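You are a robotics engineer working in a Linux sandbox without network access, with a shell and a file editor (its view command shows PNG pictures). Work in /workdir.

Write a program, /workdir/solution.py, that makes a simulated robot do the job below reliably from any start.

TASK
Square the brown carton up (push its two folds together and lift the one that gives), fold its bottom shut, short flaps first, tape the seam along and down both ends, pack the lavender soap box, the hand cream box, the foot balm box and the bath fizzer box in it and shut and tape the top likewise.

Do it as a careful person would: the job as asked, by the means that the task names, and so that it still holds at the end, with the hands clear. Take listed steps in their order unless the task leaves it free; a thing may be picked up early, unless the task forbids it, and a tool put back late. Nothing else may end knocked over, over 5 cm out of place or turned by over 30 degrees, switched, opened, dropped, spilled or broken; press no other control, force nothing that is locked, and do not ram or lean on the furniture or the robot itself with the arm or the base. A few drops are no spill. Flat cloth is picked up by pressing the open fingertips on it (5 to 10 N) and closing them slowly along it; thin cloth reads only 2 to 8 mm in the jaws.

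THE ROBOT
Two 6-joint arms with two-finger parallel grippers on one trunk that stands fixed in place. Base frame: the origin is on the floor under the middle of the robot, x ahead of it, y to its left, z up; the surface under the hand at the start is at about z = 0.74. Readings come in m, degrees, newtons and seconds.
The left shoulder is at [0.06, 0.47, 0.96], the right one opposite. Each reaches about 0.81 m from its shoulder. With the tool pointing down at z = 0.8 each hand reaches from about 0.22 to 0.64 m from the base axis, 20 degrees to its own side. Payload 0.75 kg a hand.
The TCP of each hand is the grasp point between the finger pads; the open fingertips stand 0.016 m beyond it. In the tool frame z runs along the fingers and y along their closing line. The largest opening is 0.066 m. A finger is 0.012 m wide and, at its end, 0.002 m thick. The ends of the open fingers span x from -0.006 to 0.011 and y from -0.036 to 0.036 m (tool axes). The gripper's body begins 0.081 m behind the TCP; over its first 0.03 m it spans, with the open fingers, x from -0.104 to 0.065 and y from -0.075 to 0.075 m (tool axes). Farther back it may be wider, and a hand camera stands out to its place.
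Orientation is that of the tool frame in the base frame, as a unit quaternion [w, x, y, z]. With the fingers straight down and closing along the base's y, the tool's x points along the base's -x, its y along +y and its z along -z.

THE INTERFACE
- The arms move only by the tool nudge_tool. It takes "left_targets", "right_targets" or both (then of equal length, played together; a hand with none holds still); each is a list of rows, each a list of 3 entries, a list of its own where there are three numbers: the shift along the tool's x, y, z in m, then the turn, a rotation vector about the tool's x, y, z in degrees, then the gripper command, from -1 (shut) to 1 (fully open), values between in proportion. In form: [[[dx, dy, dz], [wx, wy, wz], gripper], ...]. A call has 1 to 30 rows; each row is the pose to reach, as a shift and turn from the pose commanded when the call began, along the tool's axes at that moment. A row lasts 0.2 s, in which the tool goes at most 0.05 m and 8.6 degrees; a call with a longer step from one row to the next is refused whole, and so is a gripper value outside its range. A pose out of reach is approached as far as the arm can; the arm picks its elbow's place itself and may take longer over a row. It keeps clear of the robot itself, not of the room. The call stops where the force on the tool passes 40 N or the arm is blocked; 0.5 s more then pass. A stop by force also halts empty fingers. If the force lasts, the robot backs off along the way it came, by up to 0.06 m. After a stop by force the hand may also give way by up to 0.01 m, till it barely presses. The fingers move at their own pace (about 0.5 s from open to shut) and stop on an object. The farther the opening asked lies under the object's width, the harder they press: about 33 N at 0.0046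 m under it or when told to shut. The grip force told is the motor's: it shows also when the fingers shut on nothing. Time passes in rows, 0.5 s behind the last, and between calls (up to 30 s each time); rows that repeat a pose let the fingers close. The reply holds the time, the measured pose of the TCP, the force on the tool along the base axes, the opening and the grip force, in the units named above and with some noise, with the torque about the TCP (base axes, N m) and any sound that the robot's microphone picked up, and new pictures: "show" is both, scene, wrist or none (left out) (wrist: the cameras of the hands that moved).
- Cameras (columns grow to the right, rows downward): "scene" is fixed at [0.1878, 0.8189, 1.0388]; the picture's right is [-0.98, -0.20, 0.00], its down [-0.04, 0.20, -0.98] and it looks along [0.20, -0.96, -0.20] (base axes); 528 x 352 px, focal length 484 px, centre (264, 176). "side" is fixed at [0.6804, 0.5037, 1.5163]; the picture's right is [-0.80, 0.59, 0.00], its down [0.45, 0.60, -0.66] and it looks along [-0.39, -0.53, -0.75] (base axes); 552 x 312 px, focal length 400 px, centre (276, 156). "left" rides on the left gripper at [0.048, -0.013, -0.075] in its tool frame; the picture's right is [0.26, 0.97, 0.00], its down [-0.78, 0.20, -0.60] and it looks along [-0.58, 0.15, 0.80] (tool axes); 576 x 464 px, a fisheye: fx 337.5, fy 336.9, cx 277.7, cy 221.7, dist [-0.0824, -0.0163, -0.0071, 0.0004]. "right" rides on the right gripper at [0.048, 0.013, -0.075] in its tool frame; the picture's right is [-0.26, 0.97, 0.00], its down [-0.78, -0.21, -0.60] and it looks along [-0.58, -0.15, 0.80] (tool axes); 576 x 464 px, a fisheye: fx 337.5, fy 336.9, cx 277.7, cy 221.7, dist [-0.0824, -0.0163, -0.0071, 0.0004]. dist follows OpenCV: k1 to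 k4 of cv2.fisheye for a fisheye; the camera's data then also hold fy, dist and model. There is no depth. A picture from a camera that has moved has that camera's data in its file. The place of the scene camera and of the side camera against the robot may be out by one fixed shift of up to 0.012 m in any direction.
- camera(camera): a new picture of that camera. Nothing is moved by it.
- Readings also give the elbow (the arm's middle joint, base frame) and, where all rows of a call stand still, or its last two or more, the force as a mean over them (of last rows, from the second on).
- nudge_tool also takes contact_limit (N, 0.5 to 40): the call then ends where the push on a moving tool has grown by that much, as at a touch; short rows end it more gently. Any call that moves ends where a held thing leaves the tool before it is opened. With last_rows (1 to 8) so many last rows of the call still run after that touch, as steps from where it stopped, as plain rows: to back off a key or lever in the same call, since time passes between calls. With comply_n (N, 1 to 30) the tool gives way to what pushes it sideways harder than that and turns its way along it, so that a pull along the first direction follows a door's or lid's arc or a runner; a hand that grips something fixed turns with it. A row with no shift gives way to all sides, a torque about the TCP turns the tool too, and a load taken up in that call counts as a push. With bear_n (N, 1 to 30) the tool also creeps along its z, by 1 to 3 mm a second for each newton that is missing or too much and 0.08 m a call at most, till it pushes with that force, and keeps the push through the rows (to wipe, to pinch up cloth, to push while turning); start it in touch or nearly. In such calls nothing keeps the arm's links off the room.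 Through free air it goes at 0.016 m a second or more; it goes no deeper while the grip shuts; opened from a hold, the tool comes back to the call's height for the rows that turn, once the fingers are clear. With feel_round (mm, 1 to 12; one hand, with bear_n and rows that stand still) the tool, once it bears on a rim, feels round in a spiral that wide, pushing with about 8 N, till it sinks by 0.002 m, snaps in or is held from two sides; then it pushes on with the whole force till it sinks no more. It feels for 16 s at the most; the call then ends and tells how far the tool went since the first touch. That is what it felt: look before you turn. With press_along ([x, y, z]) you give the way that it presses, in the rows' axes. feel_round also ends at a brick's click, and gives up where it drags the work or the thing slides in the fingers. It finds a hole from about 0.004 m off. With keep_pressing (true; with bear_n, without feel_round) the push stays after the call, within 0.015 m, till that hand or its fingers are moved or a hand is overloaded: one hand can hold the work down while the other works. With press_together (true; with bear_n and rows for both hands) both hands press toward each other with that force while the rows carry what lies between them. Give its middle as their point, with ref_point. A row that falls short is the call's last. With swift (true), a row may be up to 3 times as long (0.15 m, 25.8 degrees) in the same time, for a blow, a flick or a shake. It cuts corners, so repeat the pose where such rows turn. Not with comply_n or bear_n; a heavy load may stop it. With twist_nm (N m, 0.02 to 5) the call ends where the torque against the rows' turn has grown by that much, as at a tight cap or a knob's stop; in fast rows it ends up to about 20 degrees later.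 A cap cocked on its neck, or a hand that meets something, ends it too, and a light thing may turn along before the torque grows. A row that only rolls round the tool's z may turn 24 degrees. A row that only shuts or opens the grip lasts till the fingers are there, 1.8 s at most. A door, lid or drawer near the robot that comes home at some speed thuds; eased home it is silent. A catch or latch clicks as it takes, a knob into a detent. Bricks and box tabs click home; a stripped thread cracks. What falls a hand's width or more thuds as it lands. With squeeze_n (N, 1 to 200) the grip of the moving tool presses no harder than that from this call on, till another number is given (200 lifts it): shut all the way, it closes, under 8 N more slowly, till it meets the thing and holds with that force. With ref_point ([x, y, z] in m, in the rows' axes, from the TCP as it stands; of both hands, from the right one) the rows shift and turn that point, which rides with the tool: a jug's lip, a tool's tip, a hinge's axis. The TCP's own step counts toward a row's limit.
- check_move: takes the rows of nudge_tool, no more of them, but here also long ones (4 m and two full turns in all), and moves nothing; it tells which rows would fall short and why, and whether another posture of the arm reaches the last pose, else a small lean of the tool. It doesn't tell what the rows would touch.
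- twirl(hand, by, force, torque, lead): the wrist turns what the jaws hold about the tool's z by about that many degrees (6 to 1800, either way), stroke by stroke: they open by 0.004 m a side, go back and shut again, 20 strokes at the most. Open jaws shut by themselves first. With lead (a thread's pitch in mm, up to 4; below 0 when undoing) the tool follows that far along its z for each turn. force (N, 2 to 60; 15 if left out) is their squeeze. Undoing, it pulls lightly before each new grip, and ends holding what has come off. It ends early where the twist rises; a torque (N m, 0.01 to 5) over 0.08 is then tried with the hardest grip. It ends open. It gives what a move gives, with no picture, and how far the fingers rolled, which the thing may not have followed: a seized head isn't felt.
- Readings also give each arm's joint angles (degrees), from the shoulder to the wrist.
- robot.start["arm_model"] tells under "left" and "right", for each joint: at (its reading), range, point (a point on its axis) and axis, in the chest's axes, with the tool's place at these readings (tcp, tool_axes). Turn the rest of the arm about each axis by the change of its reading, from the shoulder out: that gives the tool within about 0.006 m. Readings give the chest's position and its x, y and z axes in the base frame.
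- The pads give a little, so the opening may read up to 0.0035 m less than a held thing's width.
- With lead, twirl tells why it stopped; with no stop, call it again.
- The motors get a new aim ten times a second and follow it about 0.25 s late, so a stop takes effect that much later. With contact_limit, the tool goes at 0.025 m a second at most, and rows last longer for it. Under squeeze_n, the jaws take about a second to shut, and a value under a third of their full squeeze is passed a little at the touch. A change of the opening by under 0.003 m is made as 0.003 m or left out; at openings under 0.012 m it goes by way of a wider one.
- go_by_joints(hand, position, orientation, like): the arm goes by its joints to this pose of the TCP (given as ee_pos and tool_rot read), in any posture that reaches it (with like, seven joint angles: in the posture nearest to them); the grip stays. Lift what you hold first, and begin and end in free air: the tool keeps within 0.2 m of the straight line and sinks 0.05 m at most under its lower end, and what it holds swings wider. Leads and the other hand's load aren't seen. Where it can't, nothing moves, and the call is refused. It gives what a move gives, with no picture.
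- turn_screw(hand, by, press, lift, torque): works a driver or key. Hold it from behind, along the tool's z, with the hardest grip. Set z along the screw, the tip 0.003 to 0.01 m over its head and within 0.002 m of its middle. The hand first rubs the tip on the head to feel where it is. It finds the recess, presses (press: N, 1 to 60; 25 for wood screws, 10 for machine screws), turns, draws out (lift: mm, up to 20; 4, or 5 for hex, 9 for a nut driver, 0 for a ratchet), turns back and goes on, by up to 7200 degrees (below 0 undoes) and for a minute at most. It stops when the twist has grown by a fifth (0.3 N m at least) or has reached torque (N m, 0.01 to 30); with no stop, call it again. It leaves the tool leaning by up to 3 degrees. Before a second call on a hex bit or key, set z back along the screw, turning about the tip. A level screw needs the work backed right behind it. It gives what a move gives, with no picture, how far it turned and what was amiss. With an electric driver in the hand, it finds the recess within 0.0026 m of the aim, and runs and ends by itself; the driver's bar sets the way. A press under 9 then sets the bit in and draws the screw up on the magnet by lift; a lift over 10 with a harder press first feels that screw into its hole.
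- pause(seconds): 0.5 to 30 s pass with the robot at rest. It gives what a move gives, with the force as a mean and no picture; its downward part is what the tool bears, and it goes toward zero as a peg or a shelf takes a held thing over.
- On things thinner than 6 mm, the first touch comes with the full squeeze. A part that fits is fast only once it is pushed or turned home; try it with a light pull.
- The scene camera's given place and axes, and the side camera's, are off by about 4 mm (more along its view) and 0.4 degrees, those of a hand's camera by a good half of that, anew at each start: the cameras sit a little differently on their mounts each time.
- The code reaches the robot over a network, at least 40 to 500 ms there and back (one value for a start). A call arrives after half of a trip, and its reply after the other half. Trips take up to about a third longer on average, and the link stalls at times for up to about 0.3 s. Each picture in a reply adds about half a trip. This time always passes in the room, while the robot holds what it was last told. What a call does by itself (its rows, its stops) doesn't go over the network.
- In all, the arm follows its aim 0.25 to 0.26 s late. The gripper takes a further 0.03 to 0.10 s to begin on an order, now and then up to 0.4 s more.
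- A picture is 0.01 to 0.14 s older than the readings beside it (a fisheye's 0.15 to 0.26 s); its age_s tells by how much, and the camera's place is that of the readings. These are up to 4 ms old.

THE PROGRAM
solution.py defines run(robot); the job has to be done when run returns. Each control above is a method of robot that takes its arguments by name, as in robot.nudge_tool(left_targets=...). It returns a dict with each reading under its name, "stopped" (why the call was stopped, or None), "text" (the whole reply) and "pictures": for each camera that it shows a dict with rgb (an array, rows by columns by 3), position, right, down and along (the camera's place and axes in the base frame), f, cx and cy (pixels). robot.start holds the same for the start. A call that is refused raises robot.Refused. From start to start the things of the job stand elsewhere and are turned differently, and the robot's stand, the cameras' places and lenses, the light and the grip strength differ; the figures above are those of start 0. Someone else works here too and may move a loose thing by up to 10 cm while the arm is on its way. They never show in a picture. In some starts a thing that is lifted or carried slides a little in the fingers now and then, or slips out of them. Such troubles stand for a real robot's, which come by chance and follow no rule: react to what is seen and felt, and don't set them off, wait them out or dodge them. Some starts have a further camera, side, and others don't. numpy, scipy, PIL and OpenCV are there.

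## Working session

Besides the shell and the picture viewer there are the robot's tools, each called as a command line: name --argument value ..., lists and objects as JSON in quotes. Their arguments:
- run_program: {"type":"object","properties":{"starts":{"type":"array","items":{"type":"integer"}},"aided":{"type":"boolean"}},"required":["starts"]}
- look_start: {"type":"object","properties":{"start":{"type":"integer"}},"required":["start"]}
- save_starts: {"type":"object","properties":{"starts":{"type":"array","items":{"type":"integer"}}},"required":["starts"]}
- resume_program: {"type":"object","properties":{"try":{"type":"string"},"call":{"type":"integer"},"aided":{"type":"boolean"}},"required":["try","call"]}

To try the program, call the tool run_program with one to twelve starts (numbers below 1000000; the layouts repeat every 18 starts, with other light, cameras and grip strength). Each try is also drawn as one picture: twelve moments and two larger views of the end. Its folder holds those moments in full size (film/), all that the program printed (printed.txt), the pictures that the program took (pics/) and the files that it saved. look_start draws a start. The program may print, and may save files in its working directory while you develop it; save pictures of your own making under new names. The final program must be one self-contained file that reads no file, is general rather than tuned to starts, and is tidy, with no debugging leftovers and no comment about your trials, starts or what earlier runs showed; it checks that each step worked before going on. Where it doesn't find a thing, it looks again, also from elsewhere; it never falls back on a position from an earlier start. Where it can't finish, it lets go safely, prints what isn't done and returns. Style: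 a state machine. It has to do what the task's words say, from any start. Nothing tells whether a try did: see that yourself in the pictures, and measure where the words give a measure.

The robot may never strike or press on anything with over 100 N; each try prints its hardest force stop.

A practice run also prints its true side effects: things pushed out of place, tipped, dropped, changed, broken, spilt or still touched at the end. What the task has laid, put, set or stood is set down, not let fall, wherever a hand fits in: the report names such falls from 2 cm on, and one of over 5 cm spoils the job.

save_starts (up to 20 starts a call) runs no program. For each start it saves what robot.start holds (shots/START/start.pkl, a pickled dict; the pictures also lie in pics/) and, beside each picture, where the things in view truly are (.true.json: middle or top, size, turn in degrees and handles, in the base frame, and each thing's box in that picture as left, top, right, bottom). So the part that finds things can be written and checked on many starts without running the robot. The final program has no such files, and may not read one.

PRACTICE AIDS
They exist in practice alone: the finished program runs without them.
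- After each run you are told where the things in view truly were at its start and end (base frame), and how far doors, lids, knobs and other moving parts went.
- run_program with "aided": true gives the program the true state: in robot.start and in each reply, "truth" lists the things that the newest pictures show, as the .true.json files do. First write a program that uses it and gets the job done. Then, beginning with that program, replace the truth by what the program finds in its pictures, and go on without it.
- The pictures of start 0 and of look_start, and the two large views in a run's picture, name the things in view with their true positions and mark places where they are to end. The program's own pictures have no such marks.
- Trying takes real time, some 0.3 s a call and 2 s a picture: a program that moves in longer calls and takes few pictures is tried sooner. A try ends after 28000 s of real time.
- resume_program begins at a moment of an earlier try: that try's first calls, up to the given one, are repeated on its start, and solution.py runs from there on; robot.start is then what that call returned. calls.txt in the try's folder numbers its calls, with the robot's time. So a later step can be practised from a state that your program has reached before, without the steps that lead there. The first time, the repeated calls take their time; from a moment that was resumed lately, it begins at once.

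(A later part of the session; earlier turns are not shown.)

run_program --starts '[68,69,72,73,74,75,76,77,78,79,80,81]'

```text
start 68: the program ran to its end; ended at 1660 s after 721 calls; force stops 0; side effects: none; picture: runs/119_start68/film.png
truly, at the start (base frame, m): brown carton middle [0.365, -0.209, 0.742], turned -107.0 degrees; lavender soap box middle [0.522, 0.079, 0.759], turned 95.0 degrees; brown carton inside top [0.323, -0.196, 0.813], turned -107.0 degrees; hand cream box middle [0.437, 0.078, 0.761], turned 95.0 degrees; foot balm box middle [0.516, 0.217, 0.758], turned 95.0 degrees; bath fizzer box middle [0.431, 0.218, 0.769], turned 95.0 degrees; brown carton left bottom flap middle [0.295, -0.156, 0.748], turned to 0.0 degrees (shut 90.0, open 0.0); brown carton left wall middle [0.374, -0.18, 0.748], turned to 2.0 degrees (shut 90.0, open 0.0); brown carton front bottom flap middle [0.283, -0.184, 0.742], turned to 0.0 degrees (shut 90.0, open 0.0); brown carton left top flap middle [0.453, -0.203, 0.748], turned to 0.0 degrees (shut 90.0, open 0.0); grey gift tray middle [0.477, 0.144, 0.746], turned 95.0 degrees; brown carton front top flap middle [0.448, -0.233, 0.742], turned to 0.0 degrees (shut 90.0, open 0.0); brown carton back bottom flap middle [0.243, -0.318, 0.751], turned to 0.0 degrees (shut 90.0, open 0.0); brown carton back wall middle [0.325, -0.343, 0.751], turned to 178.0 degrees (shut 90.0, open 0.0); brown carton back top flap middle [0.408, -0.368, 0.751], turned to 0.0 degrees (shut 90.0, open 0.0); red pajama shorts middle [0.689, 0.11, 0.773], its own corners (two of the hem, then the upper outer ends) [[0.643, 0.121, 0.741], [0.652, -0.009, 0.741], [0.756, -0.008, 0.746], [0.782, 0.14,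 0.742]], the middle of its top edge [0.709, 0.035, 0.741], 18% lying open
truly, at the end (base frame, m): brown carton middle [0.356, -0.185, 0.792], turned 162.0 degrees; lavender soap box middle [0.423, -0.162, 0.762], turned 71.0 degrees; brown carton inside top [0.379, -0.117, 0.748], turned 162.0 degrees; hand cream box middle [0.398, -0.071, 0.764], turned -18.0 degrees; foot balm box middle [0.316, -0.123, 0.761], turned 72.0 degrees; bath fizzer box middle [0.368, -0.139, 0.768], turned 72.0 degrees; tape gun middle [0.355, -0.646, 0.769], turned -5.0 degrees; brown carton front top flap middle [0.367, -0.151, 0.843], turned to 90.3 degrees (shut 90.0, open 0.0); brown carton left top flap middle [0.438, -0.138, 0.839], turned to 90.4 degrees (shut 90.0, open 0.0); brown carton right top flap middle [0.313, -0.094, 0.838], turned to 92.4 degrees (shut 90.0, open 0.0); brown carton back top flap middle [0.384, -0.081, 0.843], turned to 90.4 degrees (shut 90.0, open 0.0); brown carton left wall middle [0.472, -0.148, 0.792], turned to 87.3 degrees (shut 90.0, open 0.0); brown carton front bottom flap middle [0.367, -0.151, 0.742], turned to 90.0 degrees (shut 90.0, open 0.0)
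truly, parts that move: brown carton left bottom flap turns from 90 (shut) to 0 (open) degrees: 0 at the start, 0 to 151.7 on the way, 89.7 at the end; brown carton left wall turns from 90 (shut) to 0 (open) degrees: 2 at the start, 2 to 135 on the way, 87.3 at the end; brown carton front bottom flap turns from 90 (shut) to 0 (open) degrees: 0 at the start, 0 to 90.5 on the way, 90 at the end; brown carton left top flap turns from 90 (shut) to 0 (open) degrees: 0 at the start, 0 to 144.8 on the way, 90.4 at the end; brown carton front top flap turns from 90 (shut) to 0 (open) degrees: 0 at the start, -151.6 to 90.5 on the way, 90.3 at the end; brown carton back bottom flap turns from 90 (shut) to 0 (open) degrees: 0 at the start, -6.4 to 90.7 on the way, 90 at the end; brown carton back wall turns from 90 (shut) to 0 (open) degrees: 178 at the start, 45 to 178 on the way, 92.7 at the end; brown carton back top flap turns from 90 (shut) to 0 (open) degrees: 0 at the start, -152.2 to 90.4 on the way, 90.4 at the end
survey
calibrate
take stock
clear tray
align flat
sight flat
open flat
straighten
stand up
fold short flaps
bend long flaps
fold long flaps
fetch gun
tape
tape end
return gun
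check tape
turn over
spread flaps
pick box
set box
pick box
set box
pick box
set box
pick box
set box
fold short flaps
bend long flaps
fold long flaps
fetch gun
  failed: the hands were stopped: stopped in row 13 (right hand): the held thing left the tool; the commanded pose is now the measured one
draw back
look again
bend long flaps
fold long flaps
fetch gun
tape
tape end
return gun
check tape
clear carton
check gun
return tray
finish

start 69: the program ran to its end; ended at 1308 s after 647 calls; force stops 0; side effects: none; picture: runs/119_start69/film.png
truly, at the start (base frame, m): lavender soap box middle [0.518, 0.241, 0.759], turned 88.0 degrees; brown carton inside top [0.361, -0.107, 0.813], turned -85.0 degrees; hand cream box middle [0.433, 0.25, 0.761], turned 88.0 degrees; foot balm box middle [0.528, 0.378, 0.758], turned 88.0 degrees; bath fizzer box middle [0.444, 0.39, 0.769], turned 88.0 degrees; brown carton left bottom flap middle [0.32, -0.081, 0.748], turned to 0.0 degrees (shut 90.0, open 0.0); brown carton left wall middle [0.403, -0.073, 0.748], turned to 2.0 degrees (shut 90.0, open 0.0); brown carton front bottom flap middle [0.319, -0.111, 0.742], turned to 0.0 degrees (shut 90.0, open 0.0); brown carton left top flap middle [0.485, -0.066, 0.748], turned to 0.0 degrees (shut 90.0, open 0.0); brown carton front top flap middle [0.491, -0.096, 0.742], turned to 0.0 degrees (shut 90.0, open 0.0); brown carton back bottom flap middle [0.332, -0.251, 0.751], turned to 0.0 degrees (shut 90.0, open 0.0); brown carton back wall middle [0.418, -0.243, 0.751], turned to 178.0 degrees (shut 90.0, open 0.0); brown carton right wall middle [0.421, -0.273, 0.744], turned to 2.0 degrees (shut 90.0, open 0.0); brown carton back top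 flap middle [0.504, -0.235, 0.751], turned to 0.0 degrees (shut 90.0, open 0.0); carton leaflet middle [0.735, -0.074, 0.873], turned -84.0 degrees; tape gun middle [0.435, -0.445, 0.769], turned -5.0 degrees
truly, at the end (base frame, m): brown carton middle [0.357, -0.181, 0.792], turned 162.0 degrees; lavender soap box middle [0.427, -0.15, 0.762], turned 73.0 degrees; brown carton inside top [0.38, -0.113, 0.748], turned 162.0 degrees; hand cream box middle [0.389, -0.073, 0.764], turned -18.0 degrees; foot balm box middle [0.313, -0.113, 0.761], turned 73.0 degrees; tape gun middle [0.437, -0.447, 0.769], turned -5.0 degrees; grey gift tray middle [0.481, 0.31, 0.746], turned 88.0 degrees; brown carton front top flap middle [0.368, -0.148, 0.843], turned to 90.4 degrees (shut 90.0, open 0.0); brown carton left top flap middle [0.439, -0.135, 0.838], turned to 92.1 degrees (shut 90.0, open 0.0); brown carton right top flap middle [0.314, -0.09, 0.837], turned to 93.5 degrees (shut 90.0, open 0.0); brown carton back top flap middle [0.385, -0.077, 0.843], turned to 90.4 degrees (shut 90.0, open 0.0); brown carton left wall middle [0.473, -0.144, 0.792], turned to 87.2 degrees (shut 90.0, open 0.0); brown carton front bottom flap middle [0.368, -0.148, 0.742], turned to 90.0 degrees (shut 90.0, open 0.0)
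truly, parts that move: brown carton left bottom flap turns from 90 (shut) to 0 (open) degrees: 0 at the start, 0 to 159.4 on the way, 89.7 at the end; brown carton left wall turns from 90 (shut) to 0 (open) degrees: 2 at the start, 2 to 133.1 on the way, 87.2 at the end; brown carton front bottom flap turns from 90 (shut) to 0 (open) degrees: 0 at the start, -1.5 to 90.5 on the way, 90 at the end; brown carton left top flap turns from 90 (shut) to 0 (open) degrees: 0 at the start, 0 to 149.6 on the way, 92.1 at the end; brown carton front top flap turns from 90 (shut) to 0 (open) degrees: 0 at the start, -151.5 to 90.6 on the way, 90.4 at the end; brown carton back bottom flap turns from 90 (shut) to 0 (open) degrees: 0 at the start, -7 to 90.7 on the way, 90 at the end; brown carton back wall turns from 90 (shut) to 0 (open) degrees: 178 at the start, 46.9 to 178 on the way, 92.8 at the end; brown carton right wall turns from 90 (shut) to 0 (open) degrees: 2 at the start, 2 to 133.1 on the way, 87.2 at the end
survey
calibrate
take stock
clear tray
align flat
sight flat
open flat
straighten
stand up
fold short flaps
bend long flaps
fold long flaps
fetch gun
tape
tape end
return gun
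check tape
turn over
spread flaps
pick box
set box
pick box
set box
pick box
set box
pick box
set box
fold short flaps
bend long flaps
fold long flaps
fetch gun
tape
tape end
return gun
check tape
clear carton
check gun
return tray
finish

start 72: the program ran to its end; ended at 1504 s after 631 calls; force stops 0; side effects: none; picture: runs/119_start72/film.png
truly, at the start (base frame, m): brown carton middle [0.369, -0.094, 0.742], turned -1.0 degrees; lavender soap box middle [0.457, 0.183, 0.759], turned 146.0 degrees; brown carton inside top [0.368, -0.139, 0.813], turned -1.0 degrees; hand cream box middle [0.405, 0.116, 0.761], turned 146.0 degrees; foot balm box middle [0.345, 0.263, 0.758], turned 146.0 degrees; bath fizzer box middle [0.291, 0.197, 0.769], turned 146.0 degrees; brown carton left bottom flap middle [0.337, -0.176, 0.748], turned to 0.0 degrees (shut 90.0, open 0.0); brown carton front bottom flap middle [0.367, -0.18, 0.742], turned to 0.0 degrees (shut 90.0, open 0.0); brown carton left wall middle [0.338, -0.093, 0.748], turned to 2.0 degrees (shut 90.0, open 0.0); brown carton back bottom flap middle [0.507, -0.182, 0.751], turned to 0.0 degrees (shut 90.0, open 0.0); brown carton back wall middle [0.508, -0.096, 0.751], turned to 178.0 degrees (shut 90.0, open 0.0); brown carton left top flap middle [0.34, -0.011, 0.748], turned to 0.0 degrees (shut 90.0, open 0.0); brown carton front top flap middle [0.37, -0.008, 0.742], turned to 0.0 degrees (shut 90.0, open 0.0); brown carton back top flap middle [0.51, -0.01, 0.751], turned to 0.0 degrees (shut 90.0, open 0.0); grey gift tray middle [0.378, 0.187, 0.746], turned 146.0 degrees; brown carton right top flap middle [0.54, -0.014, 0.744], turned to -0.0 degrees (shut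 90.0, open 0.0)
truly, at the end (base frame, m): brown carton middle [0.364, -0.176, 0.792], turned 161.0 degrees; lavender soap box middle [0.43, -0.147, 0.762], turned 72.0 degrees; brown carton inside top [0.387, -0.108, 0.748], turned 161.0 degrees; hand cream box middle [0.394, -0.067, 0.764], turned -19.0 degrees; foot balm box middle [0.32, -0.111, 0.761], turned 71.0 degrees; bath fizzer box middle [0.374, -0.126, 0.77], turned 160.0 degrees; tape gun middle [0.424, -0.541, 0.769], turned -11.0 degrees; brown carton front top flap middle [0.375, -0.142, 0.843], turned to 90.2 degrees (shut 90.0, open 0.0); grey gift tray middle [0.379, 0.186, 0.746], turned 146.0 degrees; brown carton left top flap middle [0.446, -0.13, 0.839], turned to 90.5 degrees (shut 90.0, open 0.0); brown carton right top flap middle [0.322, -0.084, 0.838], turned to 92.1 degrees (shut 90.0, open 0.0); brown carton back top flap middle [0.393, -0.072, 0.843], turned to 90.4 degrees (shut 90.0, open 0.0); brown carton left wall middle [0.48, -0.14, 0.792], turned to 87.2 degrees (shut 90.0, open 0.0); brown carton front bottom flap middle [0.375, -0.142, 0.742], turned to 90.0 degrees (shut 90.0, open 0.0)
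truly, parts that move: brown carton left bottom flap turns from 90 (shut) to 0 (open) degrees: 0 at the start, 0 to 154.4 on the way, 89.7 at the end; brown carton front bottom flap turns from 90 (shut) to 0 (open) degrees: 0 at the start, -1.1 to 90.5 on the way, 90 at the end; brown carton left wall turns from 90 (shut) to 0 (open) degrees: 2 at the start, 2 to 135 on the way, 87.2 at the end; brown carton back bottom flap turns from 90 (shut) to 0 (open) degrees: 0 at the start, -7.6 to 90.6 on the way, 90 at the end; brown carton back wall turns from 90 (shut) to 0 (open) degrees: 178 at the start, 45 to 178 on the way, 92.8 at the end; brown carton left top flap turns from 90 (shut) to 0 (open) degrees: 0 at the start, 0 to 149.4 on the way, 90.5 at the end; brown carton front top flap turns from 90 (shut) to 0 (open) degrees: 0 at the start, -152 to 90.4 on the way, 90.2 at the end; brown carton back top flap turns from 90 (shut) to 0 (open) degrees: 0 at the start, -151.7 to 90.4 on the way, 90.4 at the end
survey
calibrate
take stock
clear tray
align flat
sight flat
open flat
straighten
stand up
fold short flaps
bend long flaps
fold long flaps
fetch gun
tape
tape end
return gun
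check tape
turn over
spread flaps
pick box
set box
pick box
set box
pick box
set box
pick box
set box
fold short flaps
bend long flaps
fold long flaps
fetch gun
tape
tape end
return gun
check tape
clear carton
check gun
return tray
finish

start 73: the program ran to its end; ended at 1330 s after 634 calls; force stops 0; side effects: none; picture: runs/119_start73/film.png
truly, at the start (base frame, m): brown carton middle [0.446, -0.038, 0.742], turned -105.0 degrees; lavender soap box middle [0.354, 0.338, 0.759], turned -62.0 degrees; brown carton inside top [0.403, -0.027, 0.813], turned -105.0 degrees; hand cream box middle [0.432, 0.373, 0.761], turned -62.0 degrees; foot balm box middle [0.416, 0.214, 0.758], turned -62.0 degrees; bath fizzer box middle [0.494, 0.248, 0.769], turned -62.0 degrees; brown carton left bottom flap middle [0.374, 0.012, 0.748], turned to 0.0 degrees (shut 90.0, open 0.0); brown carton front bottom flap middle [0.362, -0.016, 0.742], turned to 0.0 degrees (shut 90.0, open 0.0); brown carton back bottom flap middle [0.327, -0.151, 0.751], turned to 0.0 degrees (shut 90.0, open 0.0); grey gift tray middle [0.422, 0.297, 0.746], turned -62.0 degrees; brown carton right bottom flap middle [0.323, -0.181, 0.744], turned to -0.0 degrees (shut 90.0, open 0.0); brown carton left wall middle [0.454, -0.009, 0.748], turned to 2.0 degrees (shut 90.0, open 0.0); brown carton back wall middle [0.41, -0.173, 0.751], turned to 178.0 degrees (shut 90.0, open 0.0); brown carton right wall middle [0.402, -0.203, 0.744], turned to 2.0 degrees (shut 90.0, open 0.0); brown carton left top flap middle [0.533, -0.03, 0.748], turned to 0.0 degrees (shut 90.0, open 0.0); brown carton front top flap middle [0.529, -0.06, 0.742], turned to 0.0 degrees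 (shut 90.0, open 0.0)
truly, at the end (base frame, m): brown carton middle [0.364, -0.178, 0.792], turned 164.0 degrees; lavender soap box middle [0.431, -0.151, 0.762], turned -105.0 degrees; brown carton inside top [0.384, -0.109, 0.748], turned 164.0 degrees; hand cream box middle [0.393, -0.074, 0.764], turned -16.0 degrees; foot balm box middle [0.321, -0.114, 0.761], turned -107.0 degrees; bath fizzer box middle [0.373, -0.132, 0.769], turned -107.0 degrees; tape gun middle [0.469, -0.431, 0.769], turned 0.0 degrees; grey gift tray middle [0.42, 0.298, 0.746], turned -63.0 degrees; brown carton front top flap middle [0.374, -0.144, 0.843], turned to 90.3 degrees (shut 90.0, open 0.0); brown carton left top flap middle [0.445, -0.128, 0.839], turned to 90.7 degrees (shut 90.0, open 0.0); brown carton right top flap middle [0.318, -0.088, 0.838], turned to 92.4 degrees (shut 90.0, open 0.0); brown carton back top flap middle [0.389, -0.073, 0.843], turned to 90.4 degrees (shut 90.0, open 0.0); brown carton front bottom flap middle [0.374, -0.144, 0.742], turned to 90.0 degrees (shut 90.0, open 0.0); brown carton left wall middle [0.479, -0.137, 0.792], turned to 87.4 degrees (shut 90.0, open 0.0); brown carton right wall middle [0.284, -0.079, 0.792], turned to 87.4 degrees (shut 90.0, open 0.0)
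truly, parts that move: brown carton left bottom flap turns from 90 (shut) to 0 (open) degrees: 0 at the start, 0 to 159.5 on the way, 89.7 at the end; brown carton front bottom flap turns from 90 (shut) to 0 (open) degrees: 0 at the start, -2.2 to 90.6 on the way, 90 at the end; brown carton back bottom flap turns from 90 (shut) to 0 (open) degrees: 0 at the start, -8.2 to 90.5 on the way, 90 at the end; brown carton right bottom flap turns from 90 (shut) to 0 (open) degrees: -0 at the start, -0 to 163.3 on the way, 89.7 at the end; brown carton left wall turns from 90 (shut) to 0 (open) degrees: 2 at the start, 2 to 135 on the way, 87.4 at the end; brown carton back wall turns from 90 (shut) to 0 (open) degrees: 178 at the start, 45 to 178 on the way, 92.6 at the end; brown carton right wall turns from 90 (shut) to 0 (open) degrees: 2 at the start, 2 to 135 on the way, 87.4 at the end; brown carton left top flap turns from 90 (shut) to 0 (open) degrees: 0 at the start, 0 to 149.4 on the way, 90.7 at the end
survey
calibrate
take stock
clear tray
align flat
sight flat
open flat
straighten
stand up
fold short flaps
bend long flaps
fold long flaps
fetch gun
tape
tape end
return gun
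check tape
turn over
spread flaps
pick box
set box
pick box
set box
pick box
set box
pick box
set box
fold short flaps
bend long flaps
fold long flaps
fetch gun
tape
tape end
return gun
check tape
clear carton
check gun
return tray
finish

start 74: the program ran to its end; ended at 1452 s after 659 calls; force stops 0; side effects: none; picture: runs/119_start74/film.png
truly, at the start (base frame, m): brown carton middle [0.293, -0.215, 0.742], turned -79.0 degrees; lavender soap box middle [0.372, 0.223, 0.759], turned -113.0 degrees; brown carton inside top [0.249, -0.224, 0.813], turned -79.0 degrees; hand cream box middle [0.448, 0.184, 0.761], turned -113.0 degrees; foot balm box middle [0.314, 0.097, 0.758], turned -113.0 degrees; bath fizzer box middle [0.389, 0.057, 0.769], turned -113.0 degrees; grey gift tray middle [0.382, 0.145, 0.746], turned -113.0 degrees; brown carton left top flap middle [0.368, -0.17, 0.748], turned to 0.0 degrees (shut 90.0, open 0.0); brown carton front top flap middle [0.377, -0.199, 0.742], turned to 0.0 degrees (shut 90.0, open 0.0); brown carton left wall middle [0.287, -0.186, 0.748], turned to 2.0 degrees (shut 90.0, open 0.0); brown carton back top flap middle [0.404, -0.336, 0.751], turned to 0.0 degrees (shut 90.0, open 0.0); brown carton back wall middle [0.32, -0.353, 0.751], turned to 178.0 degrees (shut 90.0, open 0.0); brown carton left bottom flap middle [0.206, -0.202, 0.748], turned to 0.0 degrees (shut 90.0, open 0.0); brown carton front bottom flap middle [0.208, -0.232, 0.742], turned to 0.0 degrees (shut 90.0, open 0.0); brown carton right top flap middle [0.406, -0.366, 0.744], turned to -0.0 degrees (shut 90.0, open 0.0); brown carton right wall middle [0.326, -0.382, 0.744], turned to 2.0 degrees (shut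 90.0, open 0.0)
truly, at the end (base frame, m): brown carton middle [0.365, -0.181, 0.792], turned 161.0 degrees; lavender soap box middle [0.432, -0.153, 0.762], turned -108.0 degrees; brown carton inside top [0.388, -0.113, 0.748], turned 161.0 degrees; hand cream box middle [0.398, -0.074, 0.764], turned 162.0 degrees; foot balm box middle [0.326, -0.112, 0.761], turned -107.0 degrees; bath fizzer box middle [0.375, -0.133, 0.768], turned -108.0 degrees; tape gun middle [0.381, -0.59, 0.769], turned 17.0 degrees; brown carton front top flap middle [0.377, -0.148, 0.843], turned to 90.2 degrees (shut 90.0, open 0.0); brown carton left top flap middle [0.447, -0.135, 0.839], turned to 90.2 degrees (shut 90.0, open 0.0); brown carton right top flap middle [0.323, -0.09, 0.838], turned to 91.6 degrees (shut 90.0, open 0.0); grey gift tray middle [0.379, 0.143, 0.746], turned -114.0 degrees; brown carton back top flap middle [0.394, -0.077, 0.843], turned to 90.4 degrees (shut 90.0, open 0.0); brown carton left wall middle [0.482, -0.145, 0.792], turned to 87.2 degrees (shut 90.0, open 0.0)
truly, parts that move: brown carton left top flap turns from 90 (shut) to 0 (open) degrees: 0 at the start, 0 to 149.4 on the way, 90.2 at the end; brown carton front top flap turns from 90 (shut) to 0 (open) degrees: 0 at the start, -151.4 to 90.4 on the way, 90.2 at the end; brown carton left wall turns from 90 (shut) to 0 (open) degrees: 2 at the start, 2 to 135 on the way, 87.2 at the end; brown carton back top flap turns from 90 (shut) to 0 (open) degrees: 0 at the start, -154.8 to 90.4 on the way, 90.4 at the end; brown carton back wall turns from 90 (shut) to 0 (open) degrees: 178 at the start, 45 to 178 on the way, 92.8 at the end; brown carton left bottom flap turns from 90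 (shut) to 0 (open) degrees: 0 at the start, 0 to 154.3 on the way, 89.7 at the end; brown carton front bottom flap turns from 90 (shut) to 0 (open) degrees: 0 at the start, 0 to 90.5 on the way, 90 at the end; brown carton right top flap turns from 90 (shut) to 0 (open) degrees: -0 at the start, -0.9 to 153.2 on the way, 91.6 at the end
survey
calibrate
take stock
clear tray
align flat
sight flat
open flat
straighten
stand up
fold short flaps
bend long flaps
fold long flaps
fetch gun
tape
tape end
return gun
check tape
turn over
spread flaps
pick box
set box
pick box
set box
pick box
set box
pick box
set box
fold short flaps
bend long flaps
fold long flaps
fetch gun
tape
tape end
return gun
check tape
clear carton
check gun
return tray
finish

start 75: the program ran to its end; ended at 1435 s after 626 calls; force stops 0; side effects: none; picture: runs/119_start75/film.png
truly, at the start (base frame, m): lavender soap box middle [0.347, 0.253, 0.759], turned -85.0 degrees; brown carton inside top [0.427, -0.112, 0.813], turned -103.0 degrees; hand cream box middle [0.432, 0.255, 0.761], turned -85.0 degrees; foot balm box middle [0.355, 0.115, 0.758], turned -85.0 degrees; bath fizzer box middle [0.44, 0.115, 0.769], turned -85.0 degrees; grey gift tray middle [0.393, 0.189, 0.746], turned -85.0 degrees; brown carton left bottom flap middle [0.396, -0.074, 0.748], turned to 0.0 degrees (shut 90.0, open 0.0); brown carton back bottom flap middle [0.355, -0.239, 0.751], turned to 0.0 degrees (shut 90.0, open 0.0); brown carton front bottom flap middle [0.386, -0.103, 0.742], turned to 0.0 degrees (shut 90.0, open 0.0); brown carton back wall middle [0.439, -0.258, 0.751], turned to 178.0 degrees (shut 90.0, open 0.0); brown carton left wall middle [0.477, -0.092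, 0.748], turned to 2.0 degrees (shut 90.0, open 0.0); brown carton right wall middle [0.433, -0.288, 0.744], turned to 2.0 degrees (shut 90.0, open 0.0); brown carton back top flap middle [0.524, -0.277, 0.751], turned to 0.0 degrees (shut 90.0, open 0.0); brown carton front top flap middle [0.554, -0.141, 0.742], turned to 0.0 degrees (shut 90.0, open 0.0); brown carton left top flap middle [0.557, -0.11, 0.748], turned to 0.0 degrees (shut 90.0, open 0.0)
truly, at the end (base frame, m): brown carton middle [0.363, -0.177, 0.792], turned 159.0 degrees; lavender soap box middle [0.433, -0.156, 0.762], turned -111.0 degrees; brown carton inside top [0.389, -0.111, 0.748], turned 159.0 degrees; hand cream box middle [0.4, -0.075, 0.764], turned 160.0 degrees; foot balm box middle [0.329, -0.111, 0.761], turned -111.0 degrees; bath fizzer box middle [0.375, -0.132, 0.768], turned -111.0 degrees; tape gun middle [0.446, -0.503, 0.769], turned 5.0 degrees; brown carton front top flap middle [0.376, -0.144, 0.843], turned to 90.2 degrees (shut 90.0, open 0.0); grey gift tray middle [0.395, 0.2, 0.746], turned -85.0 degrees; brown carton left top flap middle [0.447, -0.135, 0.839], turned to 90.4 degrees (shut 90.0, open 0.0); brown carton right top flap middle [0.325, -0.084, 0.838], turned to 92.0 degrees (shut 90.0, open 0.0); brown carton left wall middle [0.481, -0.146, 0.792], turned to 87.2 degrees (shut 90.0, open 0.0); brown carton back top flap middle [0.396, -0.075, 0.843], turned to 90.4 degrees (shut 90.0, open 0.0); brown carton front bottom flap middle [0.376, -0.144, 0.742], turned to 90.0 degrees (shut 90.0, open 0.0)
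truly, parts that move: brown carton left bottom flap turns from 90 (shut) to 0 (open) degrees: 0 at the start, 0 to 158.5 on the way, 89.7 at the end; brown carton back bottom flap turns from 90 (shut) to 0 (open) degrees: 0 at the start, -7.8 to 90.6 on the way, 90 at the end; brown carton front bottom flap turns from 90 (shut) to 0 (open) degrees: 0 at the start, -0.7 to 90.6 on the way, 90 at the end; brown carton back wall turns from 90 (shut) to 0 (open) degrees: 178 at the start, 45 to 178 on the way, 92.8 at the end; brown carton left wall turns from 90 (shut) to 0 (open) degrees: 2 at the start, 2 to 135 on the way, 87.2 at the end; brown carton right wall turns from 90 (shut) to 0 (open) degrees: 2 at the start, 2 to 135 on the way, 87.2 at the end; brown carton back top flap turns from 90 (shut) to 0 (open) degrees: 0 at the start, -152.4 to 90.4 on the way, 90.4 at the end; brown carton front top flap turns from 90 (shut) to 0 (open) degrees: 0 at the start, -153.3 to 90.4 on the way, 90.2 at the end
survey
calibrate
take stock
clear tray
align flat
sight flat
open flat
straighten
stand up
fold short flaps
bend long flaps
fold long flaps
fetch gun
tape
tape end
return gun
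check tape
turn over
spread flaps
pick box
set box
pick box
set box
pick box
set box
pick box
set box
fold short flaps
bend long flaps
fold long flaps
fetch gun
tape
tape end
return gun
check tape
clear carton
check gun
return tray
finish

start 76: the program ran to its end; ended at 1541 s after 760 calls; force stops 0; side effects: none; picture: runs/119_start76/film.png
truly, at the start (base frame, m): brown carton middle [0.417, -0.106, 0.742], turned -78.0 degrees; lavender soap box middle [0.43, 0.198, 0.759], turned 6.0 degrees; brown carton inside top [0.373, -0.116, 0.813], turned -78.0 degrees; hand cream box middle [0.427, 0.283, 0.761], turned 6.0 degrees; foot balm box middle [0.567, 0.207, 0.758], turned 6.0 degrees; bath fizzer box middle [0.566, 0.293, 0.769], turned 6.0 degrees; grey gift tray middle [0.493, 0.245, 0.746], turned 6.0 degrees; brown carton left bottom flap middle [0.33, -0.095, 0.748], turned to 0.0 degrees (shut 90.0, open 0.0); brown carton front bottom flap middle [0.332, -0.125, 0.742], turned to 0.0 degrees (shut 90.0, open 0.0); brown carton left wall middle [0.41, -0.077, 0.748], turned to 2.0 degrees (shut 90.0, open 0.0); brown carton left top flap middle [0.491, -0.059, 0.748], turned to 0.0 degrees (shut 90.0, open 0.0); brown carton back bottom flap middle [0.363, -0.262, 0.751], turned to 0.0 degrees (shut 90.0, open 0.0); brown carton front top flap middle [0.501, -0.088, 0.742], turned to 0.0 degrees (shut 90.0, open 0.0); brown carton right bottom flap middle [0.373, -0.29, 0.744], turned to -0.0 degrees (shut 90.0, open 0.0); brown carton back wall middle [0.447, -0.243, 0.751], turned to 178.0 degrees (shut 90.0, open 0.0); brown carton right wall middle [0.453, -0.273, 0.744], turned to 2.0 degrees (shut 90.0,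 open 0.0)
truly, at the end (base frame, m): brown carton middle [0.355, -0.181, 0.792], turned 160.0 degrees; lavender soap box middle [0.419, -0.152, 0.762], turned 70.0 degrees; brown carton inside top [0.38, -0.113, 0.748], turned 160.0 degrees; hand cream box middle [0.39, -0.073, 0.764], turned -20.0 degrees; foot balm box middle [0.315, -0.112, 0.761], turned 71.0 degrees; bath fizzer box middle [0.367, -0.126, 0.77], turned -21.0 degrees; brown carton front top flap middle [0.367, -0.147, 0.843], turned to 90.3 degrees (shut 90.0, open 0.0); grey gift tray middle [0.489, 0.256, 0.746], turned 9.0 degrees; brown carton left top flap middle [0.438, -0.137, 0.838], turned to 91.4 degrees (shut 90.0, open 0.0); tape gun middle [0.566, -0.449, 0.769], turned -16.0 degrees; brown carton right top flap middle [0.315, -0.088, 0.838], turned to 92.6 degrees (shut 90.0, open 0.0); brown carton left wall middle [0.472, -0.147, 0.792], turned to 87.2 degrees (shut 90.0, open 0.0); brown carton back top flap middle [0.386, -0.077, 0.843], turned to 90.4 degrees (shut 90.0, open 0.0); brown carton front bottom flap middle [0.367, -0.147, 0.742], turned to 90.0 degrees (shut 90.0, open 0.0)
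truly, parts that move: brown carton left bottom flap turns from 90 (shut) to 0 (open) degrees: 0 at the start, 0 to 154.8 on the way, 89.7 at the end; brown carton front bottom flap turns from 90 (shut) to 0 (open) degrees: 0 at the start, -9 to 90.5 on the way, 90 at the end; brown carton left wall turns from 90 (shut) to 0 (open) degrees: 2 at the start, 2 to 135 on the way, 87.2 at the end; brown carton left top flap turns from 90 (shut) to 0 (open) degrees: 0 at the start, 0 to 149.6 on the way, 91.4 at the end; brown carton back bottom flap turns from 90 (shut) to 0 (open) degrees: 0 at the start, -9 to 90.6 on the way, 90 at the end; brown carton front top flap turns from 90 (shut) to 0 (open) degrees: 0 at the start, -154.8 to 90.6 on the way, 90.3 at the end; brown carton right bottom flap turns from 90 (shut) to 0 (open) degrees: -0 at the start, -0 to 167 on the way, 89.7 at the end; brown carton back wall turns from 90 (shut) to 0 (open) degrees: 178 at the start, 45 to 178 on the way, 92.8 at the end
survey
calibrate
take stock
clear tray
align flat
sight flat
open flat
straighten
stand up
fold short flaps
bend long flaps
fold long flaps
fetch gun
tape
tape end
return gun
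check tape
turn over
spread flaps
pick box
set box
pick box
set box
pick box
set box
pick box
set box
fold short flaps
bend long flaps
fold long flaps
fetch gun
tape
  failed: no tape comes off the roll on the seam
draw back
look again
bend long flaps
fold long flaps
fetch gun
tape
tape end
return gun
check tape
clear carton
check gun
return tray
finish

start 77: the program ran to its end; ended at 1808 s after 833 calls; force stops 0; side effects: none; picture: runs/119_start77/film.png
truly, at the start (base frame, m): brown carton middle [0.452, -0.242, 0.742], turned -113.0 degrees; lavender soap box middle [0.405, 0.018, 0.759], turned 37.0 degrees; brown carton inside top [0.411, -0.225, 0.813], turned -113.0 degrees; hand cream box middle [0.359, 0.089, 0.761], turned 37.0 degrees; foot balm box middle [0.518, 0.097, 0.758], turned 37.0 degrees; bath fizzer box middle [0.473, 0.169, 0.769], turned 37.0 degrees; brown carton left bottom flap middle [0.388, -0.182, 0.748], turned to 0.0 degrees (shut 90.0, open 0.0); brown carton front bottom flap middle [0.373, -0.209, 0.742], turned to 0.0 degrees (shut 90.0, open 0.0); brown carton left wall middle [0.464, -0.215, 0.748], turned to 2.0 degrees (shut 90.0, open 0.0); brown carton back bottom flap middle [0.318, -0.338, 0.751], turned to 0.0 degrees (shut 90.0, open 0.0); brown carton back wall middle [0.398, -0.371, 0.751], turned to 178.0 degrees (shut 90.0, open 0.0); brown carton right bottom flap middle [0.31, -0.367, 0.744], turned to -0.0 degrees (shut 90.0, open 0.0); brown carton left top flap middle [0.54, -0.247, 0.748], turned to 0.0 degrees (shut 90.0, open 0.0); brown carton front top flap middle [0.532, -0.276, 0.742], turned to 0.0 degrees (shut 90.0, open 0.0); brown carton back top flap middle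 [0.477, -0.405, 0.751], turned to 0.0 degrees (shut 90.0, open 0.0); grey gift tray middle [0.435, 0.09, 0.746], turned 37.0 degrees
truly, at the end (base frame, m): brown carton middle [0.322, -0.232, 0.792], turned 167.0 degrees; lavender soap box middle [0.388, -0.194, 0.762], turned 78.0 degrees; hand cream box middle [0.351, -0.119, 0.764], turned -12.0 degrees; bath fizzer box middle [0.329, -0.179, 0.768], turned 77.0 degrees; brown carton front top flap middle [0.33, -0.197, 0.843], turned to 90.3 degrees (shut 90.0, open 0.0); brown carton left top flap middle [0.399, -0.177, 0.839], turned to 90.3 degrees (shut 90.0, open 0.0); tape gun middle [0.499, -0.55, 0.769], turned 22.0 degrees; brown carton right top flap middle [0.271, -0.145, 0.838], turned to 92.4 degrees (shut 90.0, open 0.0); brown carton back top flap middle [0.34, -0.125, 0.843], turned to 90.4 degrees (shut 90.0, open 0.0); brown carton left wall middle [0.434, -0.184, 0.792], turned to 87.4 degrees (shut 90.0, open 0.0); brown carton front bottom flap middle [0.33, -0.197, 0.742], turned to 90.0 degrees (shut 90.0, open 0.0); brown carton right wall middle [0.236, -0.139, 0.792], turned to 87.4 degrees (shut 90.0, open 0.0); brown carton left bottom flap middle [0.399, -0.177, 0.745], turned to 89.7 degrees (shut 90.0, open 0.0); brown carton back wall middle [0.348, -0.091, 0.792], turned to 92.6 degrees (shut 90.0, open 0.0); brown carton back bottom flap middle [0.34, -0.125, 0.742], turned to 90.0 degrees (shut 90.0, open 0.0)
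truly, parts that move: brown carton left bottom flap turns from 90 (shut) to 0 (open) degrees: 0 at the start, 0 to 156.3 on the way, 89.7 at the end; brown carton front bottom flap turns from 90 (shut) to 0 (open) degrees: 0 at the start, 0 to 90.5 on the way, 90 at the end; brown carton left wall turns from 90 (shut) to 0 (open) degrees: 2 at the start, 2 to 135 on the way, 87.4 at the end; brown carton back bottom flap turns from 90 (shut) to 0 (open) degrees: 0 at the start, -7.4 to 90.7 on the way, 90 at the end; brown carton back wall turns from 90 (shut) to 0 (open) degrees: 178 at the start, 45 to 178 on the way, 92.6 at the end; brown carton right bottom flap turns from 90 (shut) to 0 (open) degrees: -0 at the start, -0 to 172 on the way, 89.7 at the end; brown carton left top flap turns from 90 (shut) to 0 (open) degrees: 0 at the start, 0 to 145 on the way, 90.3 at the end; brown carton front top flap turns from 90 (shut) to 0 (open) degrees: 0 at the start, -152.3 to 90.5 on the way, 90.3 at the end
survey
calibrate
take stock
clear tray
align flat
sight flat
align flat
sight flat
open flat
straighten
stand up
fold short flaps
bend long flaps
fold long flaps
fetch gun
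tape
tape end
return gun
check tape
turn over
spread flaps
pick box
  failed: the hands were stopped: stopped in row 6 (left hand): the held thing left the tool; the commanded pose is now the measured one
draw back
look again
pick box
set box
pick box
set box
pick box
  failed: the hands were stopped: stopped in row 6 (left hand): the held thing left the tool; the commanded pose is now the measured one
draw back
look again
pick box
set box
pick box
set box
fold short flaps
bend long flaps
fold long flaps
fetch gun
tape
tape end
return gun
check tape
clear carton
check gun
return tray
finish

start 78: the program ran to its end; ended at 1857 s after 953 calls; force stops 1, the hardest at 54 N; side effects: care tray was pushed out of place; picture: runs/119_start78/film.png
truly, at the start (base frame, m): lavender soap box middle [0.466, 0.273, 0.759], turned 172.0 degrees; brown carton inside top [0.321, -0.119, 0.813], turned -118.0 degrees; hand cream box middle [0.449, 0.189, 0.761], turned 172.0 degrees; foot balm box middle [0.33, 0.297, 0.758], turned 172.0 degrees; bath fizzer box middle [0.311, 0.213, 0.769], turned 172.0 degrees; brown carton left wall middle [0.374, -0.114, 0.748], turned to 2.0 degrees (shut 90.0, open 0.0); brown carton left bottom flap middle [0.302, -0.075, 0.748], turned to 0.0 degrees (shut 90.0, open 0.0); brown carton front bottom flap middle [0.284, -0.099, 0.742], turned to 0.0 degrees (shut 90.0, open 0.0); brown carton left top flap middle [0.447, -0.153, 0.748], turned to 0.0 degrees (shut 90.0, open 0.0); brown carton front top flap middle [0.436, -0.181, 0.742], turned to 0.0 degrees (shut 90.0, open 0.0); brown carton back wall middle [0.293, -0.263, 0.751], turned to 178.0 degrees (shut 90.0, open 0.0); brown carton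 back bottom flap middle [0.217, -0.222, 0.751], turned to 0.0 degrees (shut 90.0, open 0.0); brown carton back top flap middle [0.369, -0.304, 0.751], turned to 0.0 degrees (shut 90.0, open 0.0); brown carton right wall middle [0.279, -0.29, 0.744], turned to 2.0 degrees (shut 90.0, open 0.0); carton leaflet middle [0.616, -0.157, 0.873], turned -82.0 degrees; grey gift tray middle [0.393, 0.242, 0.746], turned 172.0 degrees
truly, at the end (base frame, m): brown carton middle [0.313, -0.064, 0.792], turned -176.0 degrees; lavender soap box middle [0.365, 0.006, 0.762], turned 91.0 degrees; brown carton inside top [0.308, 0.007, 0.748], turned -176.0 degrees; hand cream box middle [0.272, 0.047, 0.765], turned -179.0 degrees; foot balm box middle [0.254, -0.023, 0.761], turned 92.0 degrees; bath fizzer box middle [0.228, 0.258, 0.769], turned 164.0 degrees; grey gift tray middle [0.297, 0.291, 0.746], turned 174.0 degrees; brown carton back top flap middle [0.294, 0.113, 0.849], turned to -81.0 degrees (shut 90.0, open 0.0); tape gun middle [0.537, -0.465, 0.769], turned -4.0 degrees; brown carton front top flap middle [0.315, -0.099, 0.85], turned to -79.5 degrees (shut 90.0, open 0.0); brown carton back wall middle [0.296, 0.078, 0.792], turned to 92.7 degrees (shut 90.0, open 0.0); brown carton left top flap middle [0.406, 0.014, 0.875], turned to 0.1 degrees (shut 90.0, open 0.0)
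truly, parts that move: brown carton left wall turns from 90 (shut) to 0 (open) degrees: 2 at the start, 2 to 135 on the way, 87.3 at the end; brown carton left bottom flap turns from 90 (shut) to 0 (open) degrees: 0 at the start, 0 to 160.7 on the way, 90 at the end; brown carton front bottom flap turns from 90 (shut) to 0 (open) degrees: 0 at the start, -2.9 to 90.6 on the way, 90.3 at the end; brown carton left top flap turns from 90 (shut) to 0 (open) degrees: 0 at the start, -1.7 to 0.1 on the way, 0.1 at the end; brown carton front top flap turns from 90 (shut) to 0 (open) degrees: 0 at the start, -154.4 to 4.5 on the way, -79.5 at the end; brown carton back wall turns from 90 (shut) to 0 (open) degrees: 178 at the start, 45 to 178 on the way, 92.7 at the end; brown carton back bottom flap turns from 90 (shut) to 0 (open) degrees: 0 at the start, -7.8 to 90.5 on the way, 90.3 at the end; brown carton back top flap turns from 90 (shut) to 0 (open) degrees: 0 at the start, -157.6 to 2.2 on the way, -81 at the end
survey
calibrate
take stock
clear tray
align flat
sight flat
open flat
straighten
stand up
fold short flaps
bend long flaps
  failed: the carton does not stand as it should
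draw back
look again
bend long flaps
fold long flaps
fetch gun
tape
tape end
return gun
check tape
turn over
  failed: the carton does not stand as it should
draw back
look again
  failed: the carton does not stand as it should
draw back
look again
  failed: the carton does not stand as it should
draw back
look again
spread flaps
  failed: the carton does not stand as it should
draw back
look again
pick box
  failed: the hands were stopped: stopped in row 4 (left hand): the force on the tool passed its limit at 54 N (the readings are from after the stop); the commanded pose is now the measured one
draw back
look again
  failed: the carton does not stand as it should
draw back
look again
pick box
set box
  failed: the lavender soap box does not come down to the carton's floor
draw back
look again
pick box
set box
pick box
set box
pick box
set box
pick box
  failed: the fingers are not on the bath fizzer box
draw back
look again
spread flaps
  failed: the carton does not stand as it should
draw back
look again
  failed: the tray does not show
give up
Not done: packing the bath fizzer box; shutting and taping the top; putting the tray back

start 79: the program ran to its end; ended at 1414 s after 659 calls; force stops 0; side effects: none; picture: runs/119_start79/film.png
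truly, at the start (base frame, m): brown carton middle [0.406, -0.129, 0.742], turned -107.0 degrees; lavender soap box middle [0.333, 0.227, 0.759], turned -19.0 degrees; brown carton inside top [0.363, -0.116, 0.813], turned -107.0 degrees; hand cream box middle [0.366, 0.306, 0.761], turned -19.0 degrees; foot balm box middle [0.462, 0.178, 0.758], turned -19.0 degrees; bath fizzer box middle [0.497, 0.256, 0.769], turned -19.0 degrees; brown carton left bottom flap middle [0.336, -0.076, 0.748], turned to 0.0 degrees (shut 90.0, open 0.0); brown carton front bottom flap middle [0.323, -0.104, 0.742], turned to 0.0 degrees (shut 90.0, open 0.0); brown carton left wall middle [0.415, -0.1, 0.748], turned to 2.0 degrees (shut 90.0, open 0.0); brown carton back bottom flap middle [0.282, -0.237, 0.751], turned to 0.0 degrees (shut 90.0, open 0.0); grey gift tray middle [0.41, 0.243, 0.746], turned -19.0 degrees; brown carton back wall middle [0.364, -0.263, 0.751], turned to 178.0 degrees (shut 90.0, open 0.0); brown carton left top flap middle [0.494, -0.125, 0.748], turned to 0.0 degrees (shut 90.0, open 0.0); brown carton front top flap middle [0.488, -0.155, 0.742], turned to 0.0 degrees (shut 90.0, open 0.0); brown carton back top flap middle [0.447, -0.288, 0.751], turned to 0.0 degrees (shut 90.0, open 0.0)
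truly, at the end (base frame, m): brown carton middle [0.354, -0.171, 0.792], turned 159.0 degrees; lavender soap box middle [0.418, -0.143, 0.762], turned -110.0 degrees; brown carton inside top [0.38, -0.104, 0.748], turned 159.0 degrees; hand cream box middle [0.395, -0.066, 0.764], turned 158.0 degrees; foot balm box middle [0.316, -0.1, 0.761], turned -112.0 degrees; bath fizzer box middle [0.368, -0.121, 0.769], turned -21.0 degrees; grey gift tray middle [0.413, 0.242, 0.746], turned -19.0 degrees; brown carton front top flap middle [0.367, -0.138, 0.843], turned to 90.3 degrees (shut 90.0, open 0.0); brown carton left top flap middle [0.439, -0.128, 0.839], turned to 90.8 degrees (shut 90.0, open 0.0); brown carton right top flap middle [0.316, -0.078, 0.838], turned to 92.6 degrees (shut 90.0, open 0.0); tape gun middle [0.588, -0.51, 0.769], turned -19.0 degrees; brown carton left wall middle [0.473, -0.14, 0.792], turned to 87.9 degrees (shut 90.0, open 0.0); brown carton back top flap middle [0.389, -0.069, 0.843], turned to 90.4 degrees (shut 90.0, open 0.0); brown carton front bottom flap middle [0.367, -0.138, 0.742], turned to 90.0 degrees (shut 90.0, open 0.0)
truly, parts that move: brown carton left bottom flap turns from 90 (shut) to 0 (open) degrees: 0 at the start, 0 to 156.7 on the way, 89.7 at the end; brown carton front bottom flap turns from 90 (shut) to 0 (open) degrees: 0 at the start, -1.7 to 90.7 on the way, 90 at the end; brown carton left wall turns from 90 (shut) to 0 (open) degrees: 2 at the start, 2 to 135 on the way, 87.9 at the end; brown carton back bottom flap turns from 90 (shut) to 0 (open) degrees: 0 at the start, -7.7 to 90.7 on the way, 90 at the end; brown carton back wall turns from 90 (shut) to 0 (open) degrees: 178 at the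 start, 45 to 178 on the way, 92.1 at the end; brown carton left top flap turns from 90 (shut) to 0 (open) degrees: 0 at the start, 0 to 145.4 on the way, 90.8 at the end; brown carton front top flap turns from 90 (shut) to 0 (open) degrees: 0 at the start, -153.7 to 90.6 on the way, 90.3 at the end; brown carton back top flap turns from 90 (shut) to 0 (open) degrees: 0 at the start, -152.5 to 90.5 on the way, 90.4 at the end
survey
calibrate
take stock
clear tray
align flat
sight flat
open flat
straighten
stand up
fold short flaps
bend long flaps
fold long flaps
fetch gun
tape
tape end
return gun
check tape
turn over
spread flaps
pick box
set box
pick box
set box
pick box
set box
pick box
set box
fold short flaps
bend long flaps
fold long flaps
fetch gun
tape
tape end
return gun
check tape
clear carton
check gun
return tray
finish

start 80: the program ran to its end; ended at 1548 s after 697 calls; force stops 0; side effects: none; picture: runs/119_start80/film.png
truly, at the start (base frame, m): brown carton middle [0.506, -0.222, 0.742], turned -73.0 degrees; lavender soap box middle [0.605, 0.171, 0.759], turned 156.0 degrees; brown carton inside top [0.463, -0.235, 0.813], turned -73.0 degrees; hand cream box middle [0.565, 0.095, 0.761], turned 156.0 degrees; foot balm box middle [0.48, 0.231, 0.758], turned 156.0 degrees; bath fizzer box middle [0.439, 0.156, 0.769], turned 156.0 degrees; brown carton left bottom flap middle [0.418, -0.218, 0.748], turned to 0.0 degrees (shut 90.0, open 0.0); brown carton front bottom flap middle [0.423, -0.248, 0.742], turned to 0.0 degrees (shut 90.0, open 0.0); grey gift tray middle [0.526, 0.161, 0.746], turned 156.0 degrees; brown carton left wall middle [0.497, -0.194, 0.748], turned to 2.0 degrees (shut 90.0, open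 0.0); brown carton back bottom flap middle [0.464, -0.381, 0.751], turned to 0.0 degrees (shut 90.0, open 0.0); brown carton left top flap middle [0.576, -0.169, 0.748], turned to 0.0 degrees (shut 90.0, open 0.0); brown carton front top flap middle [0.589, -0.197, 0.742], turned to 0.0 degrees (shut 90.0, open 0.0); brown carton right bottom flap middle [0.477, -0.409, 0.744], turned to -0.0 degrees (shut 90.0, open 0.0); brown carton back wall middle [0.547, -0.356, 0.751], turned to 178.0 degrees (shut 90.0, open 0.0)
truly, at the end (base frame, m): brown carton middle [0.369, -0.172, 0.792], turned 159.0 degrees; lavender soap box middle [0.435, -0.147, 0.762], turned 69.0 degrees; brown carton inside top [0.394, -0.104, 0.748], turned 159.0 degrees; hand cream box middle [0.408, -0.066, 0.764], turned -22.0 degrees; foot balm box middle [0.334, -0.099, 0.761], turned 69.0 degrees; bath fizzer box middle [0.385, -0.123, 0.769], turned 158.0 degrees; brown carton front top flap middle [0.381, -0.138, 0.843], turned to 90.2 degrees (shut 90.0, open 0.0); tape gun middle [0.544, -0.58, 0.769], turned 12.0 degrees; brown carton left top flap middle [0.452, -0.128, 0.839], turned to 90.5 degrees (shut 90.0, open 0.0); brown carton right top flap middle [0.33, -0.078, 0.838], turned to 92.5 degrees (shut 90.0, open 0.0); brown carton left wall middle [0.486, -0.139, 0.792], turned to 87.2 degrees (shut 90.0, open 0.0)
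truly, parts that move: brown carton left bottom flap turns from 90 (shut) to 0 (open) degrees: 0 at the start, 0 to 157.6 on the way, 89.7 at the end; brown carton front bottom flap turns from 90 (shut) to 0 (open) degrees: 0 at the start, -2.7 to 90.5 on the way, 90 at the end; brown carton left wall turns from 90 (shut) to 0 (open) degrees: 2 at the start, 2 to 131.8 on the way, 87.2 at the end; brown carton back bottom flap turns from 90 (shut) to 0 (open) degrees: 0 at the start, -6.9 to 90.6 on the way, 90 at the end; brown carton left top flap turns from 90 (shut) to 0 (open) degrees: 0 at the start, 0 to 144.2 on the way, 90.5 at the end; brown carton front top flap turns from 90 (shut) to 0 (open) degrees: 0 at the start, -153.3 to 90.4 on the way, 90.2 at the end; brown carton right bottom flap turns from 90 (shut) to 0 (open) degrees: -0 at the start, -0 to 166.9 on the way, 89.7 at the end; brown carton back wall turns from 90 (shut) to 0 (open) degrees: 178 at the start, 48.2 to 178 on the way, 92.8 at the end
survey
calibrate
take stock
clear tray
align flat
sight flat
open flat
straighten
stand up
fold short flaps
bend long flaps
fold long flaps
fetch gun
tape
tape end
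return gun
check tape
turn over
spread flaps
pick box
set box
pick box
set box
pick box
set box
pick box
set box
fold short flaps
bend long flaps
fold long flaps
fetch gun
tape
tape end
return gun
check tape
clear carton
check gun
return tray
finish

start 81: the program ran to its end; ended at 1431 s after 708 calls; force stops 0; side effects: none; picture: runs/119_start81/film.png
truly, at the start (base frame, m): brown carton middle [0.348, -0.218, 0.742], turned -80.0 degrees; lavender soap box middle [0.432, 0.017, 0.759], turned 102.0 degrees; brown carton inside top [0.304, -0.225, 0.813], turned -80.0 degrees; hand cream box middle [0.348, 0.005, 0.761], turned 102.0 degrees; foot balm box middle [0.408, 0.153, 0.758], turned 102.0 degrees; bath fizzer box middle [0.323, 0.142, 0.769], turned 102.0 degrees; grey gift tray middle [0.379, 0.075, 0.746], turned 102.0 degrees; brown carton back top flap middle [0.456, -0.341, 0.751], turned to 0.0 degrees (shut 90.0, open 0.0); brown carton back wall middle [0.371, -0.356, 0.751], turned to 178.0 degrees (shut 90.0, open 0.0); tape gun middle [0.451, -0.531, 0.769], turned 6.0 degrees; brown carton back bottom flap middle [0.286, -0.37, 0.751], turned to 0.0 degrees (shut 90.0, open 0.0); brown carton front top flap middle [0.433, -0.203, 0.742], turned to 0.0 degrees (shut 90.0, open 0.0); brown carton left top flap middle [0.424, -0.174, 0.748], turned to 0.0 degrees (shut 90.0, open 0.0); brown carton left wall middle [0.343, -0.188, 0.748], turned to 2.0 degrees (shut 90.0, open 0.0); carton leaflet middle [0.679, -0.204, 0.873], turned -109.0 degrees; brown carton left bottom flap middle [0.262, -0.202, 0.748], turned to 0.0 degrees (shut 90.0, open 0.0)
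truly, at the end (base frame, m): brown carton middle [0.316, -0.264, 0.792], turned 168.0 degrees; lavender soap box middle [0.381, -0.226, 0.762], turned 79.0 degrees; brown carton inside top [0.331, -0.194, 0.748], turned 168.0 degrees; hand cream box middle [0.34, -0.153, 0.764], turned -11.0 degrees; foot balm box middle [0.271, -0.205, 0.761], turned 78.0 degrees; bath fizzer box middle [0.325, -0.213, 0.768], turned 78.0 degrees; brown carton front top flap middle [0.323, -0.229, 0.843], turned to 90.3 degrees (shut 90.0, open 0.0); brown carton left top flap middle [0.392, -0.208, 0.839], turned to 90.5 degrees (shut 90.0, open 0.0); tape gun middle [0.446, -0.532, 0.769], turned 6.0 degrees; brown carton right top flap middle [0.263, -0.178, 0.838], turned to 92.6 degrees (shut 90.0, open 0.0); brown carton back top flap middle [0.332, -0.157, 0.843], turned to 90.4 degrees (shut 90.0, open 0.0); brown carton left wall middle [0.427, -0.214, 0.792], turned to 87.3 degrees (shut 90.0, open 0.0); brown carton front bottom flap middle [0.323, -0.229, 0.742], turned to 90.0 degrees (shut 90.0, open 0.0); brown carton right wall middle [0.228, -0.172, 0.792], turned to 87.3 degrees (shut 90.0, open 0.0); brown carton left bottom flap middle [0.392, -0.208, 0.745], turned to 89.7 degrees (shut 90.0, open 0.0); brown carton back wall middle [0.339, -0.122, 0.792], turned to 92.7 degrees (shut 90.0, open 0.0)
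truly, parts that move: brown carton back top flap turns from 90 (shut) to 0 (open) degrees: 0 at the start, -153.4 to 90.4 on the way, 90.4 at the end; brown carton back wall turns from 90 (shut) to 0 (open) degrees: 178 at the start, 45 to 178 on the way, 92.7 at the end; brown carton back bottom flap turns from 90 (shut) to 0 (open) degrees: 0 at the start, -5.8 to 90.7 on the way, 90 at the end; brown carton front top flap turns from 90 (shut) to 0 (open) degrees: 0 at the start, -151.8 to 90.6 on the way, 90.3 at the end; brown carton left top flap turns from 90 (shut) to 0 (open) degrees: 0 at the start, 0 to 145 on the way, 90.5 at the end; brown carton left wall turns from 90 (shut) to 0 (open) degrees: 2 at the start, 2 to 135 on the way, 87.3 at the end; brown carton left bottom flap turns from 90 (shut) to 0 (open) degrees: 0 at the start, 0 to 156.3 on the way, 89.7 at the end; brown carton front bottom flap turns from 90 (shut) to 0 (open) degrees: 0 at the start, -0.6 to 90.6 on the way, 90 at the end
survey
calibrate
take stock
clear tray
align flat
sight flat
open flat
straighten
stand up
fold short flaps
bend long flaps
fold long flaps
fetch gun
tape
tape end
return gun
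check tape
turn over
spread flaps
pick box
set box
pick box
set box
pick box
set box
pick box
set box
fold short flaps
bend long flaps
fold long flaps
fetch gun
tape
tape end
return gun
check tape
clear carton
check gun
return tray
finish
```

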